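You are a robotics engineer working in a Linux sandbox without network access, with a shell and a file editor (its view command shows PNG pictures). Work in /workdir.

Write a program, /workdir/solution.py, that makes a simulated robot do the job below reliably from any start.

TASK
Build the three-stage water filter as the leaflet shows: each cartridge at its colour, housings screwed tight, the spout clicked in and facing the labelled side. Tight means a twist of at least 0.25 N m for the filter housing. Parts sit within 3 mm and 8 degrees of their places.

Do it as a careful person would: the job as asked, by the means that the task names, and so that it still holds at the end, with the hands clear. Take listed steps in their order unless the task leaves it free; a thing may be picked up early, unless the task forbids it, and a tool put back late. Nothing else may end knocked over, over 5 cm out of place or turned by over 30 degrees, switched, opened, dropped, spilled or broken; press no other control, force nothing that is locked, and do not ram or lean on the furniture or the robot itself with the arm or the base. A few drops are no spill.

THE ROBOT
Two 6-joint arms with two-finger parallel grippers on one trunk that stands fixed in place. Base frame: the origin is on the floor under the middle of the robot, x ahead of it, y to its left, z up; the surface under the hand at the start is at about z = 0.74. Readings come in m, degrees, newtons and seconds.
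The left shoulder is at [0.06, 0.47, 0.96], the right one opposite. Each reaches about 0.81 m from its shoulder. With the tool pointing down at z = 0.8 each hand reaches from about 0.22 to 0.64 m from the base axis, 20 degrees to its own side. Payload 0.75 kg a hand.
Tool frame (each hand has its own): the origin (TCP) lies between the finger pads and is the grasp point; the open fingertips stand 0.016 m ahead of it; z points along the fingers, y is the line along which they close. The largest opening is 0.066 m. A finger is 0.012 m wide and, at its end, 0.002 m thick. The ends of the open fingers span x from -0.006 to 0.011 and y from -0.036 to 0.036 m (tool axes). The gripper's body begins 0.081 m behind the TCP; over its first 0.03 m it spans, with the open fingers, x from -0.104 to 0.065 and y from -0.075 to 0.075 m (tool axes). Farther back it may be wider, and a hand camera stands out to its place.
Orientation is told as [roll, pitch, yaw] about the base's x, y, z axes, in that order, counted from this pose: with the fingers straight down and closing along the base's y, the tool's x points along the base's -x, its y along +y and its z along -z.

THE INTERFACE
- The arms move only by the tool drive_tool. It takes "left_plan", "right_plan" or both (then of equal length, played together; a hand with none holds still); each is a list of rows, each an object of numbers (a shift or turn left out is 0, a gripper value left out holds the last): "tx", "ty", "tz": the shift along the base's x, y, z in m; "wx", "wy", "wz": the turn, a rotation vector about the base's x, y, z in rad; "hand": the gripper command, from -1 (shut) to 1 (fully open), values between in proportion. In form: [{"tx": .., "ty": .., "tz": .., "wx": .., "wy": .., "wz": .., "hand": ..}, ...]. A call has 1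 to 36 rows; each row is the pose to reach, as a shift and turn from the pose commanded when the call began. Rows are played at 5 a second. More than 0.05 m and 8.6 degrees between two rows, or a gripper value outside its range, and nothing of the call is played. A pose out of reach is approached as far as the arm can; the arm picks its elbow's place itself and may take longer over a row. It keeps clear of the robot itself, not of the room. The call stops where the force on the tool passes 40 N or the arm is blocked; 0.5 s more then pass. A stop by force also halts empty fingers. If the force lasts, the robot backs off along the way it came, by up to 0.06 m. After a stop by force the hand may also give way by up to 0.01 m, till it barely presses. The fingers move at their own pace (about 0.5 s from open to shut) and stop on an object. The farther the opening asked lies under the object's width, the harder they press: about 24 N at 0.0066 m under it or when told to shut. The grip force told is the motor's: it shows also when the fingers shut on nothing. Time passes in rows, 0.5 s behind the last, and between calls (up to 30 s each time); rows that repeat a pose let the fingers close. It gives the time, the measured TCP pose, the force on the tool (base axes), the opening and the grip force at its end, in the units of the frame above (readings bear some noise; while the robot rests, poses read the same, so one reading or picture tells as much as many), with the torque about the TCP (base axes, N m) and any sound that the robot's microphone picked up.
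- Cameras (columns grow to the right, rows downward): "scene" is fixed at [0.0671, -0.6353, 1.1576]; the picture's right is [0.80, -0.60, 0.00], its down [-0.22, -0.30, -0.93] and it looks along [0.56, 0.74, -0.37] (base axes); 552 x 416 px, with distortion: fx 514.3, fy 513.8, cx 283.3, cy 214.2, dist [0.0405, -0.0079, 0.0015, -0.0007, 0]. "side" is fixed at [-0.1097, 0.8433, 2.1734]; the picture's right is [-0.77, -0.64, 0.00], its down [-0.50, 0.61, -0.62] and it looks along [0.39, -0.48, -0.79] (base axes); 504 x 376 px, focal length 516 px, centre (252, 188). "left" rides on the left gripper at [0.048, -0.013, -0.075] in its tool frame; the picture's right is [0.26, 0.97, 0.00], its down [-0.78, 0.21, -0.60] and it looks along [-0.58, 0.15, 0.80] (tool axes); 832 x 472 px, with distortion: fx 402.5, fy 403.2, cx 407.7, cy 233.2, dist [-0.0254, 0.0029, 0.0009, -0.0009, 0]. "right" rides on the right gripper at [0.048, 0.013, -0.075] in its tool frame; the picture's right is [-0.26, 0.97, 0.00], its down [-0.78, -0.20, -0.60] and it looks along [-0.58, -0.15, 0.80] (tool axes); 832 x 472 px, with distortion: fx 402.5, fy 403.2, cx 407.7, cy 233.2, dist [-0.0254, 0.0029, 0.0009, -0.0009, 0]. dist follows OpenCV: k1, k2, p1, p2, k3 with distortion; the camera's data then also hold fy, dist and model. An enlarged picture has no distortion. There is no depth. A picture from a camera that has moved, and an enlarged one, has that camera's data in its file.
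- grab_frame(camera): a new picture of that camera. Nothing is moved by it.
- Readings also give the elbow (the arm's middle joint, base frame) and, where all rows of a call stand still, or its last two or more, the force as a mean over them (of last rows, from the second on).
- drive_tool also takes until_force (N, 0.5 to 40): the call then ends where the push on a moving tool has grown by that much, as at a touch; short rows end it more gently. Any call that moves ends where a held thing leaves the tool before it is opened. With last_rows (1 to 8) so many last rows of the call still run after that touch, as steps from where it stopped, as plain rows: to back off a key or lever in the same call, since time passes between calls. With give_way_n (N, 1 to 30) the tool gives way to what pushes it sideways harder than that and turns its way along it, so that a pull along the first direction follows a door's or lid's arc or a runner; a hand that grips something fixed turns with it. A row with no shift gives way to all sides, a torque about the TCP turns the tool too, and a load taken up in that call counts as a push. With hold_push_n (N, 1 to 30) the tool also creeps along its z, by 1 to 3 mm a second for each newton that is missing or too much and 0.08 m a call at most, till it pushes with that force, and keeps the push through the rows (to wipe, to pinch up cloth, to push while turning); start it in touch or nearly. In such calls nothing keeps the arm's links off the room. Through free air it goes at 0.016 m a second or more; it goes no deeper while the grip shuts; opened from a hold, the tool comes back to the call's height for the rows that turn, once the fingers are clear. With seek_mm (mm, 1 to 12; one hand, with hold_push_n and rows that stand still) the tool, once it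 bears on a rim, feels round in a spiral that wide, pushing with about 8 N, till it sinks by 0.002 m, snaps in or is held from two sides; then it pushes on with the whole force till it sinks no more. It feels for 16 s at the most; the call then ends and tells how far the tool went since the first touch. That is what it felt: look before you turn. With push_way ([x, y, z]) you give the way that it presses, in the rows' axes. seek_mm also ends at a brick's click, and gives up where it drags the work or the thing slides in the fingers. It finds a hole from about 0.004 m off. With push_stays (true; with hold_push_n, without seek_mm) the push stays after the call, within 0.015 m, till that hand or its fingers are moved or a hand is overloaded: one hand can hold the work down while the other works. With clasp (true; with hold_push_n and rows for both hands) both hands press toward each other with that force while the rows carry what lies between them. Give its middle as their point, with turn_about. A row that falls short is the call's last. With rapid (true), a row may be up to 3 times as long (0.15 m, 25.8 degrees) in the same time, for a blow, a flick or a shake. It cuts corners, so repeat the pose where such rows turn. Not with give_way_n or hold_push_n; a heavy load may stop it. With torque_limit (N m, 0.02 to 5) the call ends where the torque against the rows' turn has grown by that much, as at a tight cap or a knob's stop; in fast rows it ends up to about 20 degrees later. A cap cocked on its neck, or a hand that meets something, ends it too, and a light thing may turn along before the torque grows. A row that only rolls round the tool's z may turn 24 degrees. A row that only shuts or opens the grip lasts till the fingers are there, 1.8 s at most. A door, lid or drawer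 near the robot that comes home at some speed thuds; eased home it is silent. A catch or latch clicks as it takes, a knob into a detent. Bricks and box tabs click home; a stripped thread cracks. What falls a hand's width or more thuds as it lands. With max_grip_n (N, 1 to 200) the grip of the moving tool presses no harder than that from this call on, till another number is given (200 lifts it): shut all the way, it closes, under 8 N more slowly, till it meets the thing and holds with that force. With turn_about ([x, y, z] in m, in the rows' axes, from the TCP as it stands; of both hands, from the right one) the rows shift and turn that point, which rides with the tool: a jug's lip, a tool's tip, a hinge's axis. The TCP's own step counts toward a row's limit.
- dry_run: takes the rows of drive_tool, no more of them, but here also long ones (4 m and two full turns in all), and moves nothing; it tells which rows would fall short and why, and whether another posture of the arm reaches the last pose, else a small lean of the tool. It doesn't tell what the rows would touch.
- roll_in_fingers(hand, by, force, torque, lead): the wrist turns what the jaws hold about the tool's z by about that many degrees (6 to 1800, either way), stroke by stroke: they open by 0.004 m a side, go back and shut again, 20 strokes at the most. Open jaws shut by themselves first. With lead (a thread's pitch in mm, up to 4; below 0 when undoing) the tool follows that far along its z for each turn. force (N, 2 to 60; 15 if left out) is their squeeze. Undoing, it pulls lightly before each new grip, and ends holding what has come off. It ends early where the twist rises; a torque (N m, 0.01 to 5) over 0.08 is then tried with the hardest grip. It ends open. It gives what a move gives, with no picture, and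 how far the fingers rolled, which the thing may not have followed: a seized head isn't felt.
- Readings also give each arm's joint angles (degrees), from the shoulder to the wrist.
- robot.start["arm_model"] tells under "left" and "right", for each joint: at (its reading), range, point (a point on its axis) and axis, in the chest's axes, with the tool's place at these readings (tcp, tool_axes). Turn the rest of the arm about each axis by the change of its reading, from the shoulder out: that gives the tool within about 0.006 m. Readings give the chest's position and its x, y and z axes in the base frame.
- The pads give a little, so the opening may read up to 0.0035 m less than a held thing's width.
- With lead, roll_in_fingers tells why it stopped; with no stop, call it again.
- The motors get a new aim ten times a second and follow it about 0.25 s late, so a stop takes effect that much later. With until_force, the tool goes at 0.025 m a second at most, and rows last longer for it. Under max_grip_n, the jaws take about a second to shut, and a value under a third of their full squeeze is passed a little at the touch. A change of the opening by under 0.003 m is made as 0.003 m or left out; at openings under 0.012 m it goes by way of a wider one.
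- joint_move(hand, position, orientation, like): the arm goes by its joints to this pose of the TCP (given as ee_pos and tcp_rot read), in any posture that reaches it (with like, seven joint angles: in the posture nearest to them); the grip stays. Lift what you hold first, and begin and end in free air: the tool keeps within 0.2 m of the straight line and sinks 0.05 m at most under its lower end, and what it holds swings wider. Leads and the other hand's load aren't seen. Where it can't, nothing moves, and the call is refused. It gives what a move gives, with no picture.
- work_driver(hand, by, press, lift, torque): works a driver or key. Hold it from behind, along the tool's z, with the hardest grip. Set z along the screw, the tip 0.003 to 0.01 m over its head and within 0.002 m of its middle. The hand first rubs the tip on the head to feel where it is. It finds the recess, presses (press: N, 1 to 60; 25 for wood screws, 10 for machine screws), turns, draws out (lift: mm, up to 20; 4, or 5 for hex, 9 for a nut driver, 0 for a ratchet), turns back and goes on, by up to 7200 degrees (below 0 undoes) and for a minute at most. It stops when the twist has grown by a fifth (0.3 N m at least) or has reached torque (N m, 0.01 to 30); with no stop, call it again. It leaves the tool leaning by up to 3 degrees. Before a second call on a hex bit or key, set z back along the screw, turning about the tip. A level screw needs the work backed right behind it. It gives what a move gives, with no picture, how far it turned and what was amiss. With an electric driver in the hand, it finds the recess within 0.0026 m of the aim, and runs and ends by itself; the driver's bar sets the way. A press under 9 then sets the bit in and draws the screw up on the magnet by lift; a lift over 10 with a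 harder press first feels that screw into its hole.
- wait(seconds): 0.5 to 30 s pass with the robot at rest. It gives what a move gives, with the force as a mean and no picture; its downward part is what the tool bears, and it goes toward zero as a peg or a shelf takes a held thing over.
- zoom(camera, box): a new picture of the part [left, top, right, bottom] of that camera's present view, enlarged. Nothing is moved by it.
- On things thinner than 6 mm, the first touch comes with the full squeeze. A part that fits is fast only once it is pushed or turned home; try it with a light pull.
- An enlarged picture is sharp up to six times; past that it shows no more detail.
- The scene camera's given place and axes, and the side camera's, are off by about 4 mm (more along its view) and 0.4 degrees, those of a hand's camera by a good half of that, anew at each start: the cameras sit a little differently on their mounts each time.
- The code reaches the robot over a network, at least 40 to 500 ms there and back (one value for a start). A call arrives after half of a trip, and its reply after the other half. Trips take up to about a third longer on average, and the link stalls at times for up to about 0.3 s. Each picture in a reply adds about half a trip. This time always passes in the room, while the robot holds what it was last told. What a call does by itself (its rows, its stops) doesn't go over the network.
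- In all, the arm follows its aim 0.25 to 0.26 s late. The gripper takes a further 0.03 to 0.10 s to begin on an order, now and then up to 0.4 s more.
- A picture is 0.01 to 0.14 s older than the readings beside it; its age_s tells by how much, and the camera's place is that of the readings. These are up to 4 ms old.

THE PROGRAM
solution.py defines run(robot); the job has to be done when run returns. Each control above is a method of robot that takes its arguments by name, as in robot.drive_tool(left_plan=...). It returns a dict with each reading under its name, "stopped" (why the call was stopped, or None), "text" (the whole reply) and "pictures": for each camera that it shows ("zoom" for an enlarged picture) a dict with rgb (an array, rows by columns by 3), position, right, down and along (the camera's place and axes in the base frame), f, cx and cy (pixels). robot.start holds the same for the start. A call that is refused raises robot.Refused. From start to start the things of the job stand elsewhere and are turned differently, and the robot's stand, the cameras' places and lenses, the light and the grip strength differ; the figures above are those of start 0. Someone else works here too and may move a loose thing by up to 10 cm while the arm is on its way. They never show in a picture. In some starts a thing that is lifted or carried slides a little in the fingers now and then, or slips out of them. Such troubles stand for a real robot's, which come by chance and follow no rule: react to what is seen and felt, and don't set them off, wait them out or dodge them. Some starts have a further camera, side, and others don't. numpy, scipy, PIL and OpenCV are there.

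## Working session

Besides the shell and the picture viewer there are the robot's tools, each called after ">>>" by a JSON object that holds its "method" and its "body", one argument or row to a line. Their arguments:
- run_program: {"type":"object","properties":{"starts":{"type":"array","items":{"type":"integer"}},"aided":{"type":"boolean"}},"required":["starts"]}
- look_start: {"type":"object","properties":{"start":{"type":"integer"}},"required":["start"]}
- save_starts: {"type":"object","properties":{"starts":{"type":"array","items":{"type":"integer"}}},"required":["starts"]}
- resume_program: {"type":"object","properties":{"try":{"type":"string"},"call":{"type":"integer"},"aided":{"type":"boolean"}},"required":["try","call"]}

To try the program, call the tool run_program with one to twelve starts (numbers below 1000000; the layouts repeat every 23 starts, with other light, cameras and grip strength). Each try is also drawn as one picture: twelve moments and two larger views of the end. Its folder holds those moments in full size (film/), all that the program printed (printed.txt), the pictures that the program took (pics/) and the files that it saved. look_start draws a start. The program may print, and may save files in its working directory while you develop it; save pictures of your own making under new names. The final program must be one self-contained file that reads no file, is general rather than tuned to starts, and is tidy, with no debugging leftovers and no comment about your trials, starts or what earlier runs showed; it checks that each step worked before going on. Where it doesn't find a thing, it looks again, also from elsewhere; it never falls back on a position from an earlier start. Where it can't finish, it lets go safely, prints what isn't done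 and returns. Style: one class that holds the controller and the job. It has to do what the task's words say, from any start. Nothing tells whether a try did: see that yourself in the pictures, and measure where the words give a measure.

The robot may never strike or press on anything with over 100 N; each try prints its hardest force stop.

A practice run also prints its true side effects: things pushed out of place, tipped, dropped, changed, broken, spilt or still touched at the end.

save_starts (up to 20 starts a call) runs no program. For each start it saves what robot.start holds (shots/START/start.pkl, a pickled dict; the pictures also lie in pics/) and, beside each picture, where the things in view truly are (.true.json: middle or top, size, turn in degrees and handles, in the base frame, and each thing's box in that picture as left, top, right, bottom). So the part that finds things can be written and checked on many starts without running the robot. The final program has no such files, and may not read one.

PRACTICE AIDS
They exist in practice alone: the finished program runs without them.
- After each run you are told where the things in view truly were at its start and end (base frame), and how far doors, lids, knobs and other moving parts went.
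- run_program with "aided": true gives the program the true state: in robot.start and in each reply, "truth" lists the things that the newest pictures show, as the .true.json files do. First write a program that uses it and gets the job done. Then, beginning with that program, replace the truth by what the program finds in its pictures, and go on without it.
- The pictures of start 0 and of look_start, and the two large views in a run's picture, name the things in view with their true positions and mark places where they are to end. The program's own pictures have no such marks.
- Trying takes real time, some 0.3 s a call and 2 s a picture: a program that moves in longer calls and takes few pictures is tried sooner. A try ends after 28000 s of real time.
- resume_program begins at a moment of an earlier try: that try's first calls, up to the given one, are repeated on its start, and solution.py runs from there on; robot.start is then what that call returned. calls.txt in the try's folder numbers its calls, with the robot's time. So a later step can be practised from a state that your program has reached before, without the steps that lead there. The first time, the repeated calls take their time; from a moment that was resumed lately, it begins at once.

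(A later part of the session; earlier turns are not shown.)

View /workdir/tmp/a.png

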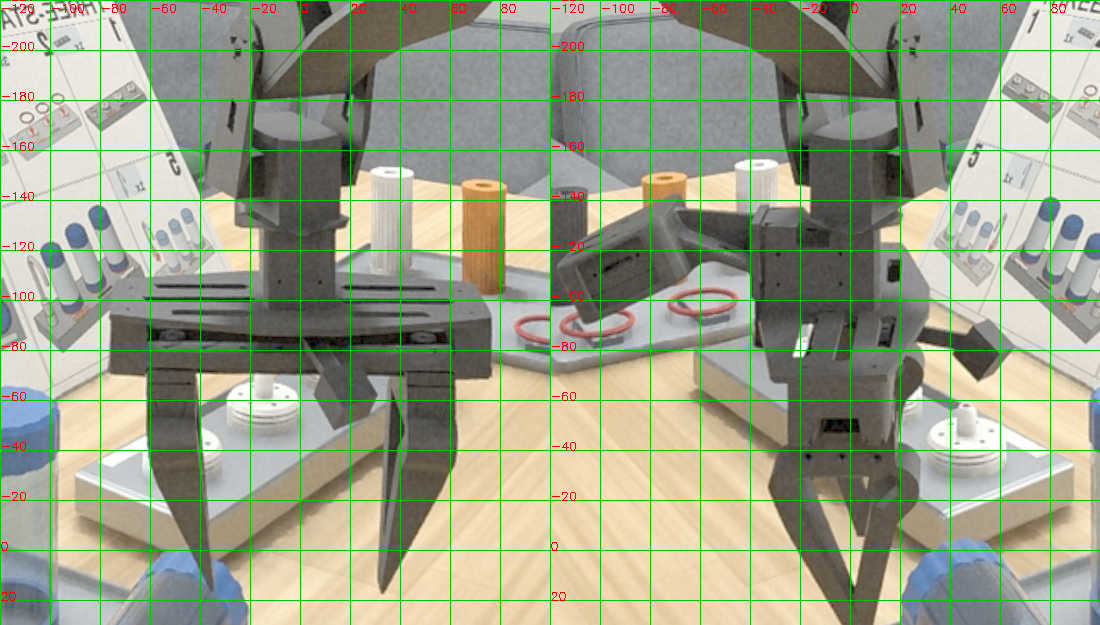

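View /workdir/tmp/b.png

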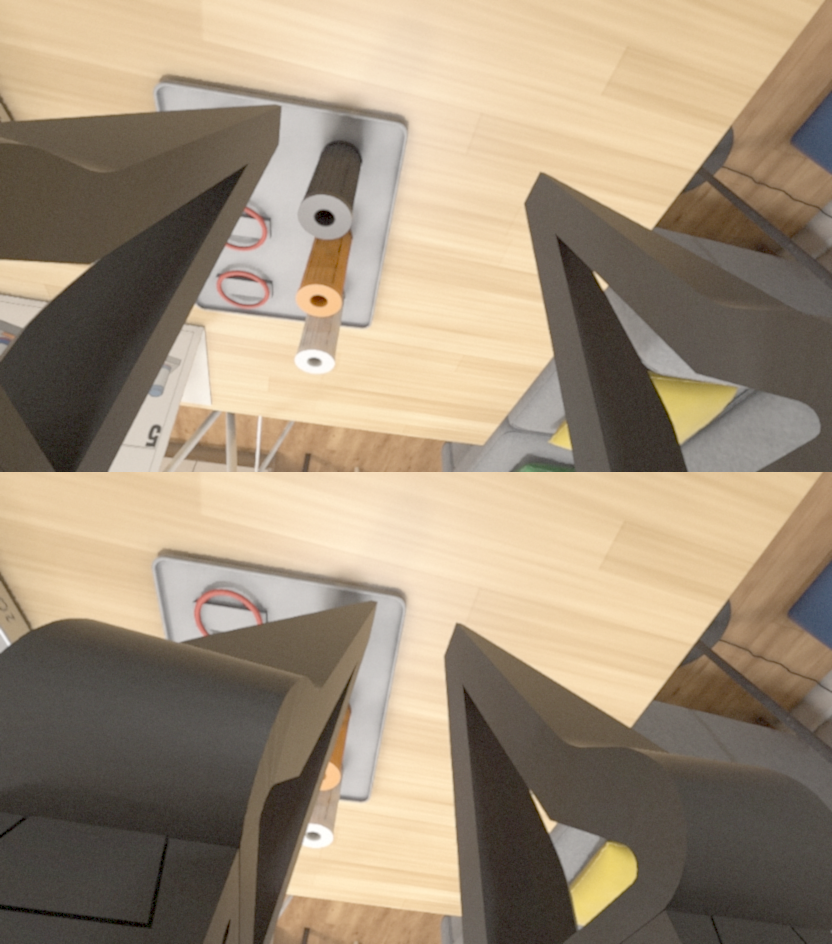

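```bash
cd /workdir; ls; ls runs dev tools tmp; cat dev/core.py
```

```text
dev
pics
runs
shots
solution.py
start0
tmp
tools
dev:
__pycache__
core.py
exp.py
kin.py
showlog.py
vis.py

runs:
002_start0
003_start0
004_start2
005_start2
006_start14
006_start4
006_start8
007_start14
008_start14

tmp:
a.png
a14.pkl
b.png
b14.pkl
c1.py
c2.py
c3.py
c4.py
c5.py
cal.pkl
f1.py
g.py
g2.py
lin.pkl
top.py

tools:
mont.py
truth.py
"""Builds the three-stage water filter with two arms."""
from types import SimpleNamespace as Record

import cv2
import numpy as np
from scipy import ndimage
from scipy.spatial import cKDTree
from scipy.spatial.transform import Rotation

DEG = np.pi / 180
UP = np.array([0.0, 0.0, 1.0])
TABLE = 0.74
SIDE = {"left": 1, "right": -1}
OTHER = {"left": "right", "right": "left"}
UPPER_ARM, CRANK, FOREARM, HAND = 0.30585, 11.22 * DEG, 0.3, 0.1997
JOINT_RANGE = np.array([[-120, 120], [-60, 66], [36, 160], [-150, 150], [14, 120], [-171, 171]]) * DEG
DOWN = np.diag([-1.0, 1.0, -1.0])
WIDE = 0.066
COMPLIANCE = np.array([0.2, 0.155, 0.17, 0.7, 0.5, 1.5]) * DEG
FRICTION = np.array([0.22, 0.1, 0.15, 0.17, 0.15, 0.25]) * DEG
LOAD_FRICTION = 0.53
ERROR_SPREAD = np.r_[np.array([0.9, 0.5, 0.5, 2.5, 1.5, 2.5]) * DEG, [0.002] * 3, [0.3 * DEG] * 2,
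                     [0.0025] * 3, [0.2 * DEG] * 3]
NECKS = np.array([-0.104, -0.020, 0.064])
DECK, NECK_TOP, SPIGOT_TOP = 0.028, 0.045, 0.061
DOTS = np.array([[[x + 0.015 * np.cos(k * np.pi / 3), 0.015 * np.sin(k * np.pi / 3), NECK_TOP] for k in range(6)]
                 + [[x, 0, SPIGOT_TOP]] for x in NECKS]).reshape(-1, 3)


def rot_y(a):
    c, s = np.cos(a), np.sin(a)
    return np.array([[c, 0, s], [0, 1, 0], [-s, 0, c]])


def rot_z(a):
    c, s = np.cos(a), np.sin(a)
    return np.array([[c, -s, 0], [s, c, 0], [0, 0, 1]])


def turn(vector):
    return cv2.Rodrigues(np.asarray(vector, float))[0]


def pose(rotation=None, place=(0, 0, 0)):
    T = np.eye(4)
    if rotation is not None:
        T[:3, :3] = rotation
    T[:3, 3] = place
    return T


def inverse(T):
    return pose(T[:3, :3].T, -T[:3, :3].T @ T[:3, 3])


def apply(T, points):
    return np.asarray(points, float) @ T[:3, :3].T + T[:3, 3]


def moved(T, step):
    """T shifted by step[:3] and, if given, turned about its own origin by step[3:]."""
    return pose(turn(step[3:]) @ T[:3, :3] if len(step) > 3 else T[:3, :3], T[:3, 3] + step[:3])


def gap(A, B):
    """The step that takes pose B to pose A."""
    return np.r_[A[:3, 3] - B[:3, 3], Rotation.from_matrix(A[:3, :3] @ B[:3, :3].T).as_rotvec()]


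def norm(v):
    return np.linalg.norm(v, axis=-1)


def unit(v):
    return np.asarray(v, float) / norm(v)[..., None]


def wrap(angle):
    return (angle + np.pi) % (2 * np.pi) - np.pi


def flat_pose(x):
    return pose(rot_z(x[2]), [x[0], x[1], TABLE])


def tool_axes(heading, lean, roll=0.0):
    """Tool pointing down, its tip leant toward the heading; at roll 0 the camera is underneath."""
    return rot_z(heading) @ rot_y(np.pi - lean) @ rot_z(roll)


def linearised(function, x, step=1e-6):
    value = function(x)
    return value, np.array([(function(x + step * e) - value) / step for e in np.eye(len(x))]).T


CAMERA_MOUNT = {"left": pose(turn(np.array([-31.16, -23.97, 72.42]) * DEG), [0.0477, -0.01263, -0.0751]),
                "right": pose(turn(np.array([-25.67, -33.36, 100.77]) * DEG), [0.0477, 0.01263, -0.0751])}


def shoulder(hand):
    return np.array([0.06, 0.47 * SIDE[hand], 0.96])


def chain(hand, q):
    """Tool pose, and a point on and the direction of each joint's axis."""
    waist = rot_z(q[0])
    top = shoulder(hand)
    elbow = top + (waist @ rot_y(q[1] + CRANK))[:, 2] * UPPER_ARM
    forearm = waist @ rot_y(q[1] + q[2]) @ rot_z(q[3])
    wrist = elbow + forearm[:, 2] * FOREARM
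    tool = forearm @ rot_y(q[4]) @ rot_z(q[5])
    axes = np.array([UP, waist[:, 1], waist[:, 1], forearm[:, 2], forearm[:, 1], tool[:, 2]])
    return pose(tool, wrist + tool[:, 2] * HAND), np.array([top, top, elbow, wrist, wrist, wrist]), axes


def forward(hand, q):
    return chain(hand, q)[0]


def jacobian(hand, q):
    T, points, axes = chain(hand, q)
    return np.vstack([np.cross(axes, T[:3, 3] - points).T, axes.T])


def joints_for(hand, T):
    """Elbow-up joint angles for a tool pose; a pose out of reach gives a straight elbow."""
    w = T[:3, 3] - T[:3, 2] * HAND - shoulder(hand)
    bend = np.arccos(np.clip((w @ w - UPPER_ARM ** 2 - FOREARM ** 2) / (2 * UPPER_ARM * FOREARM), -1, 1))
    waist = np.arctan2(w[1], w[0])
    upper = np.arctan2(norm(w[:2]), w[2]) - np.arctan2(FOREARM * np.sin(bend), UPPER_ARM + FOREARM * np.cos(bend))
    M = (rot_z(waist) @ rot_y(upper + bend)).T @ T[:3, :3]
    return np.array([waist, upper - CRANK, bend + CRANK, np.arctan2(M[1, 2], M[0, 2]),
                     np.arccos(np.clip(M[2, 2], -1, 1)), np.arctan2(M[2, 1], -M[2, 0])])


def joint_margin(q):
    return min((q - JOINT_RANGE[:, 0]).min(), (JOINT_RANGE[:, 1] - q).min())


def joint_loads(hand, q, force=(0, 0, 0)):
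    """Torques on the joints from the links' weight and from a force on the tool."""
    T, points, axes = chain(hand, q)
    torque = np.zeros(6)
    for load, at, carried_by in ((-7.7 * UP, 0.32 * points[1] + 0.68 * points[2], 2),
                                 (-7.3 * UP, 0.4 * points[2] + 0.6 * points[3], 3),
                                 (-7.4 * UP, apply(T, [-0.006, 0, -0.115]), 6), (force, T[:3, 3], 6)):
        torque[:carried_by] += np.sum(axes * np.cross(at - points, load), 1)[:carried_by]
    return torque


def mount(hand, errors):
    tilt = turn(np.r_[errors[9:11], 0])
    return pose(tilt, shoulder(hand) + errors[6:9] - tilt @ shoulder(hand))


def true_tool(hand, q, errors):
    return mount(hand, errors) @ forward(hand, q + errors[:6])


def true_camera(hand, q, errors):
    return true_tool(hand, q, errors) @ moved(CAMERA_MOUNT[hand], errors[11:17])


def project(view, points, camera=None):
    camera = view.camera if camera is None else camera
    local = (np.asarray(points, float) - camera[:3, 3]) @ camera[:3, :3]
    depth = np.maximum(local[..., 2], 0.25 * norm(local))
    x, y = local[..., 0] / depth, local[..., 1] / depth
    k1, k2, p1, p2, k3 = view.dist
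    r2 = x * x + y * y
    k = 1 + r2 * (k1 + r2 * (k2 + r2 * k3))
    x, y = x * k + 2 * p1 * x * y + p2 * (r2 + 2 * x * x), y * k + p1 * (r2 + 2 * y * y) + 2 * p2 * x * y
    return np.stack([view.K[0, 0] * x + view.K[0, 2], view.K[1, 1] * y + view.K[1, 2]], -1)


def rays(view, pixels):
    flat = cv2.undistortPoints(np.asarray(pixels, float).reshape(-1, 1, 2), view.K, view.dist).reshape(-1, 2)
    return np.c_[flat, np.ones(len(flat))] @ view.camera[:3, :3].T


def on_level(view, pixels, height):
    """Where the pixels' rays meet a level plane, and the depth there."""
    directions = rays(view, pixels)
    depth = (height - view.camera[2, 3]) / directions[:, 2]
    return view.camera[:3, 3] + directions * depth[:, None], depth


def sample(image, pixels):
    pixels = np.asarray(pixels, np.float32)
    rows = pixels.reshape(-1, pixels.shape[-2], 2)
    values = cv2.remap(image, rows, None, cv2.INTER_LINEAR, borderMode=cv2.BORDER_REPLICATE)
    return values.reshape(pixels.shape[:-1] + image.shape[2:])


def dark_dots(view):
    """Small dark blobs on a pale ground, as rows of column, row and radius."""
    grey = view.rgb.mean(2)
    sigmas = 1.1 * 1.3 ** np.arange(9)
    blurred = np.array([cv2.GaussianBlur(grey, (0, 0), s) for s in sigmas])
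    response = (blurred[1:] - blurred[:-1]) / (blurred[1:] + 20)
    angles = np.arange(16) * np.pi / 8
    around = np.c_[np.cos(angles), np.sin(angles)]
    dots = []
    for k, v, u in zip(*np.nonzero((response == ndimage.maximum_filter(response, 3)) & (response > 0.025))):
        radius = 1.6 * sigmas[k]
        if min(u, v, grey.shape[1] - 1 - u, grey.shape[0] - 1 - v) < radius + 1:
            continue
        patch = response[k, v - 1:v + 2, u - 1:u + 2]
        mixed = (patch[2, 2] + patch[0, 0] - patch[2, 0] - patch[0, 2]) / 4
        curvature = np.array([[patch[1] @ [1, -2, 1], mixed], [mixed, patch[:, 1] @ [1, -2, 1]]])
        if np.linalg.det(curvature) <= 0.12 * np.trace(curvature) ** 2:
            continue
        ground = sample(view.rgb, [u, v] + around * (1.45 * radius + 1))
        colour = np.median(ground, 0)
        if blurred[0, v, u] < 0.85 * np.percentile(ground.mean(1), 25) and colour.min() > max(55, 0.7 * colour.max()):
            slope = np.array([patch[1, 2] - patch[1, 0], patch[2, 1] - patch[0, 1]]) / 2
            dots.append([*([u, v] - np.linalg.solve(curvature, slope)), radius])
    return np.array(dots).reshape(-1, 3)


def hexagons(view, dots):
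    """Groups of dots that lie like a neck's six holes: middle, first spoke (complex) and the dots' numbers."""
    places, depth = on_level(view, dots[:, :2], TABLE + NECK_TOP)
    radius = dots[:, 2] * depth / view.K[0, 0]
    numbers = np.nonzero((depth < 0.6) & (radius > 0.001) & (radius < 0.0035))[0]
    z = places[numbers, 0] + 1j * places[numbers, 1]
    spokes = np.exp(1j * np.arange(6) * np.pi / 3)
    found = []
    for i, j in cKDTree(places[numbers, :2]).query_pairs(0.019):
        for side in (1, 5):
            middle = z[i] + (z[j] - z[i]) * spokes[side]
            spoke = z[i] - middle
            for tolerance in (0.006, 0.004, 0.003):
                distance = abs((middle + spoke * spokes)[:, None] - z)
                near, nearest = distance.min(1) < tolerance, distance.argmin(1)
                if near.sum() < 4 or not 0.011 < abs(spoke) < 0.019:
                    break
                middle, spoke = np.linalg.lstsq(np.c_[np.ones(6), spokes][near], z[nearest[near]], rcond=None)[0]
            else:
                found.append((near.sum() - 300 * distance.min(1)[near].mean(), middle, spoke,
                              np.where(near, numbers[nearest], -1)))
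    kept = []
    for _, *hexagon in sorted(found, key=lambda f: -f[0]):
        if all(abs(hexagon[0] - other[0]) > 0.04 for other in kept):
            kept.append(hexagon)
    return kept[:5]


def sight_base(view):
    """The camera's pose in the base's frame, from the holes in the necks; None if they aren't seen."""
    dots = dark_dots(view)
    if len(dots) < 10:
        return None
    groups, tree, best = hexagons(view, dots), cKDTree(dots[:, :2]), None
    loose = np.diag([1 / 0.05] * 3 + [1 / 0.2] * 3)
    for middle in groups:
        for end, way in ((g, w) for g in groups if 0.065 < abs(g[0] - middle[0]) < 0.105 for w in (1, -1)):
            along = way * (end[0] - middle[0])
            origin = middle[0] - NECKS[1] * along / abs(along)
            camera = inverse(flat_pose([origin.real, origin.imag, np.angle(along)])) @ view.camera
            model, seen = np.array([(7 * neck + (k + round(np.angle(g[1] / along) * 3 / np.pi)) % 6, g[2][k])
                                    for neck, g in ((1, middle), (1 + way, end)) for k in range(6) if g[2][k] >= 0]).T
            for tolerance in (5, 3, 1.5, 1.2):
                for _ in range(3):
                    miss, J = linearised(lambda x: (project(view, DOTS[model], moved(camera, x))
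                                                    - dots[seen, :2]).ravel() / 0.2, np.zeros(6))
                    information = J.T @ J + loose ** 2
                    camera = moved(camera, -np.linalg.solve(information, J.T @ miss))
                distance, nearest = tree.query(project(view, DOTS, camera))
                model = np.nonzero(distance < tolerance)[0]
                seen = nearest[model]
                if len(model) < 10:
                    break
            else:
                labels = project(view, [[[x + s, -0.039, DECK] for s in (-0.018, 0, 0.018)] for x in NECKS], camera)
                colours = sample(view.rgb, labels)
                inside = np.all((labels > 0) & (labels < view.rgb.shape[1::-1]), -1) & (colours.max(-1) > 90)
                orange = inside & (colours[..., 2] < 0.68 * colours[..., 0]) & (colours[..., 1] < 0.82 * colours[..., 0])
                white = inside & (colours.min(-1) > 0.75 * colours.max(-1))
                score = len(model) + 2 * orange[2].sum() - 2 * orange[:2].sum() - 2 * white[2].sum()
                if (orange[2].any() or len(model) > 15) and (best is None or score > best.score):
                    spread = np.linalg.inv(information) + np.diag([0.0002 ** 2] * 3 + [(0.06 * DEG) ** 2] * 3)
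                    best = Record(camera=camera, weight=np.linalg.cholesky(np.linalg.inv(spread)).T, score=score,
                                  sure=orange[2].any(), count=len(model))
    return best


class FilterBuilder:
    def __init__(self, robot):
        self.robot = robot
        self.arms = {hand: Record(errors=np.zeros(17), camera_offsets=[], weight=0.0, opening=WIDE) for hand in SIDE}
        self.sightings, self.base_places = [], []
        self.read(robot.start)
        for hand, arm in self.arms.items():
            arm.command = arm.q.copy()

    def read(self, reply):
        self.reply = reply
        for hand, arm in self.arms.items():
            q = np.array(reply[hand + "_joint angles"])[[0, 1, 3, 4, 5, 6]] * DEG
            q[[0, 3, 5]] *= -SIDE[hand]
            axes = Rotation.from_euler("xyz", reply[hand + "_tcp_rot"], degrees=True).as_matrix() @ DOWN
            arm.read_pose = pose(axes, reply[hand + "_ee_pos"])
            weight = np.array([8.0] * 3 + [1.0] * 3)
            arm.q = q + np.linalg.lstsq(np.vstack([jacobian(hand, q) * weight[:, None], np.eye(6)]),
                                        np.r_[gap(arm.read_pose, forward(hand, q)) * weight, np.zeros(6)], rcond=None)[0]
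            arm.width = reply[hand + "_width"]
        return reply

    def tool(self, hand):
        arm = self.arms[hand]
        return true_tool(hand, arm.q, arm.errors)

    def posture(self, hand, T):
        errors = self.arms[hand].errors
        return joints_for(hand, inverse(mount(hand, errors)) @ T) - errors[:6]

    def lead(self, hand, q, way, push=(0, 0, 0)):
        """The command at which joints moving that way come to rest at q while the tool pushes so hard."""
        give = COMPLIANCE * joint_loads(hand, q, -np.asarray(push, float) - self.arms[hand].weight * UP)
        return q - give + way * (FRICTION + LOAD_FRICTION * abs(give))

    def play(self, commands, openings=None, **options):
        length = max(len(rows) for rows in commands.values())
        for hand, opening in (openings or {}).items():
            self.arms[hand].opening = opening
        for first in range(0, length, 36):
            plans = {}
            for hand, rows in commands.items():
                arm = self.arms[hand]
                rows = (list(rows) + [rows[-1]] * (length - len(rows)))[first:first + 36]
                grip = {"hand": 2 * arm.opening / WIDE - 1} if openings and hand in openings else {}
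                origin = forward(hand, arm.command)
                plans[hand + "_plan"] = [dict(zip(("tx", "ty", "tz", "wx", "wy", "wz"),
                                                  gap(forward(hand, q), origin).tolist()), **grip) for q in rows]
                arm.command = rows[-1]
            if self.read(self.robot.drive_tool(**plans, **options))["stopped"]:
                print("STOP", self.reply["stopped"])
                return False
        return True

    def anchor(self, hand, q=None):
        """Sets the commanded pose outright, after a call that left it unknown."""
        arm = self.arms[hand]
        q = self.lead(hand, arm.q if q is None else q, 0)
        T = forward(hand, q)
        like = np.insert(q * [-SIDE[hand], 1, 1, -SIDE[hand], 1, -SIDE[hand]], 2, 0) / DEG
        angles = Rotation.from_matrix(T[:3, :3] @ DOWN).as_euler("xyz", degrees=True)
        self.read(self.robot.joint_move(hand=hand, position=T[:3, 3].tolist(), orientation=angles.tolist(),
                                        like=like.tolist()))
        arm.command = q

    def rows(self, hand, path, speed=1.0, push=(0, 0, 0)):
        """Commands that take the arm along a list of postures, easing in and out."""
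        arm = self.arms[hand]
        dense = [arm.q]
        for q in path:
            count = int(abs(q - dense[-1]).max() / (2 * DEG)) + 1
            dense += list(np.linspace(dense[-1], q, count + 1)[1:])
        commands, way = [arm.command], np.zeros(6)
        for before, q in zip(dense, dense[1:]):
            way = np.clip(way + (q - before) / (0.15 * DEG), -1, 1)
            commands.append(self.lead(hand, q, way, push))
        poses = [forward(hand, q) for q in commands]
        steps = np.array([gap(b, a) for a, b in zip(poses, poses[1:])])
        time = np.r_[0, np.cumsum(np.maximum(norm(steps[:, :3]) / 0.044, norm(steps[:, 3:]) / (8 * DEG)) + 1e-9)]
        count = int(time[-1] / speed) + 1
        pace = np.convolve(np.ones(count), np.ones(3 if time[-1] > 0.4 else 1))
        moments = np.cumsum(pace) / pace.sum() * time[-1]
        return list(np.array([np.interp(moments, time, joint) for joint in np.transpose(commands)]).T)

    def line(self, hand, start, end):
        step = gap(end, start)
        count = int(max(norm(step[:3]) / 0.01, norm(step[3:]) / (4 * DEG))) + 1
        return [self.posture(hand, moved(start, step * (k + 1) / count)) for k in range(count)]

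    def glide(self, hand, T, speed=0.5, push=(0, 0, 0), **options):
        rows = self.rows(hand, self.line(hand, self.tool(hand), T), speed, push)
        return self.play({hand: rows + rows[-1:]}, **options)

    def swing(self, targets, speed=1.0, **options):
        rows = {hand: self.rows(hand, [self.posture(hand, T)], speed) for hand, T in targets.items()}
        return self.play({hand: r + r[-1:] for hand, r in rows.items()}, **options)

    def grip(self, hand, opening, force=200):
        self.play({hand: [self.arms[hand].command] * 2}, {hand: opening}, max_grip_n=force)
        return self.arms[hand].width

    def settle(self, hand, T, tip=(0, 0, 0), tolerance=0.0007, tries=8):
        """Nudges the joints till a point on the tool is where pose T would have it."""
        arm, goal = self.arms[hand], self.posture(hand, T)
        for attempt in range(tries + 1):
            now = self.tool(hand)
            miss = (apply(T, tip) - apply(now, tip)) * [1, 1, 0.5]
            if attempt == tries or (norm(miss) < tolerance and norm(gap(T, now)[3:]) < 0.7 * DEG):
                return norm(miss), attempt
            error = goal - arm.q
            way = np.sign(error)
            aim = self.lead(hand, goal, way)
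            aim = np.where((aim - arm.command) * way < 0.5 * abs(error), arm.command + 0.7 * error, aim)
            self.play({hand: [np.where(abs(error) > np.array([0.04, 0.1, 0.08, 0.08, 0.08, 0.25]) * DEG, aim, arm.command)] * 2})

    def look(self, hand, box=None):
        arm = self.arms[hand]
        if box is None:
            picture = self.robot.grab_frame(camera=hand)["pictures"][hand]
        else:
            picture = self.robot.zoom(camera=hand, box=box)["pictures"]["zoom"]
        axes = Rotation.from_matrix(np.transpose([picture["right"], picture["down"], picture["along"]])).as_matrix()
        arm.camera_offsets.append(picture["position"] - apply(arm.read_pose, CAMERA_MOUNT[hand][:3, 3]))
        q = joints_for(hand, pose(axes, picture["position"] - np.median(arm.camera_offsets, 0)) @ inverse(CAMERA_MOUNT[hand]))
        K = np.array([[picture["f"], 0, picture["cx"]], [0, picture.get("fy", picture["f"]), picture["cy"]], [0, 0, 1]])
        return Record(hand=hand, q=q, camera=true_camera(hand, q, arm.errors), rgb=picture["rgb"].astype(np.float32),
                      K=K, dist=np.array(picture.get("dist", np.zeros(5)), float))

    @property
    def base(self):
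        return flat_pose(self.base_places[-1])

    def calibrate(self):
        """Fits both arms' errors and the base's places to all sightings of the base."""
        x = np.r_[self.arms["left"].errors, self.arms["right"].errors, np.ravel(self.base_places)]
        prior = np.r_[1 / ERROR_SPREAD ** 2, 1 / ERROR_SPREAD ** 2, np.zeros(len(x) - 34)]
        for _ in range(3):
            information, slope = np.diag(prior + 1e-3), prior * x
            for s in self.sightings:
                used = np.r_[np.arange(17) + 17 * (s.hand == "right"), 34 + 3 * s.place + np.arange(3)]
                miss, J = linearised(lambda v: s.weight @ gap(inverse(flat_pose(v[17:]))
                                                              @ true_camera(s.hand, s.q, v[:17]), s.camera), x[used])
                trust = 1 / (1 + miss @ miss / 40)
                s.miss = norm(miss)
                information[np.ix_(used, used)] += trust * J.T @ J
                slope[used] += trust * J.T @ miss
            x = x - np.linalg.solve(information, slope)
        self.information = information
        self.arms["left"].errors, self.arms["right"].errors = x[:17], x[17:34]
        self.base_places = list(x[34:].reshape(-1, 3))

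    def note_base(self, view, anew=False):
        sighting = sight_base(view)
        if sighting is None or ((anew or not self.base_places) and not sighting.sure):
            return False
        seen = view.camera @ inverse(sighting.camera)
        if anew or not self.base_places:
            self.base_places.append(np.r_[seen[:2, 3], np.arctan2(seen[1, 0], seen[0, 0])])
        elif norm(gap(seen, self.base)[3:]) > 20 * DEG:
            return False
        sighting.hand, sighting.q, sighting.place = view.hand, view.q, len(self.base_places) - 1
        self.sightings.append(sighting)
        self.calibrate()
        return True
```

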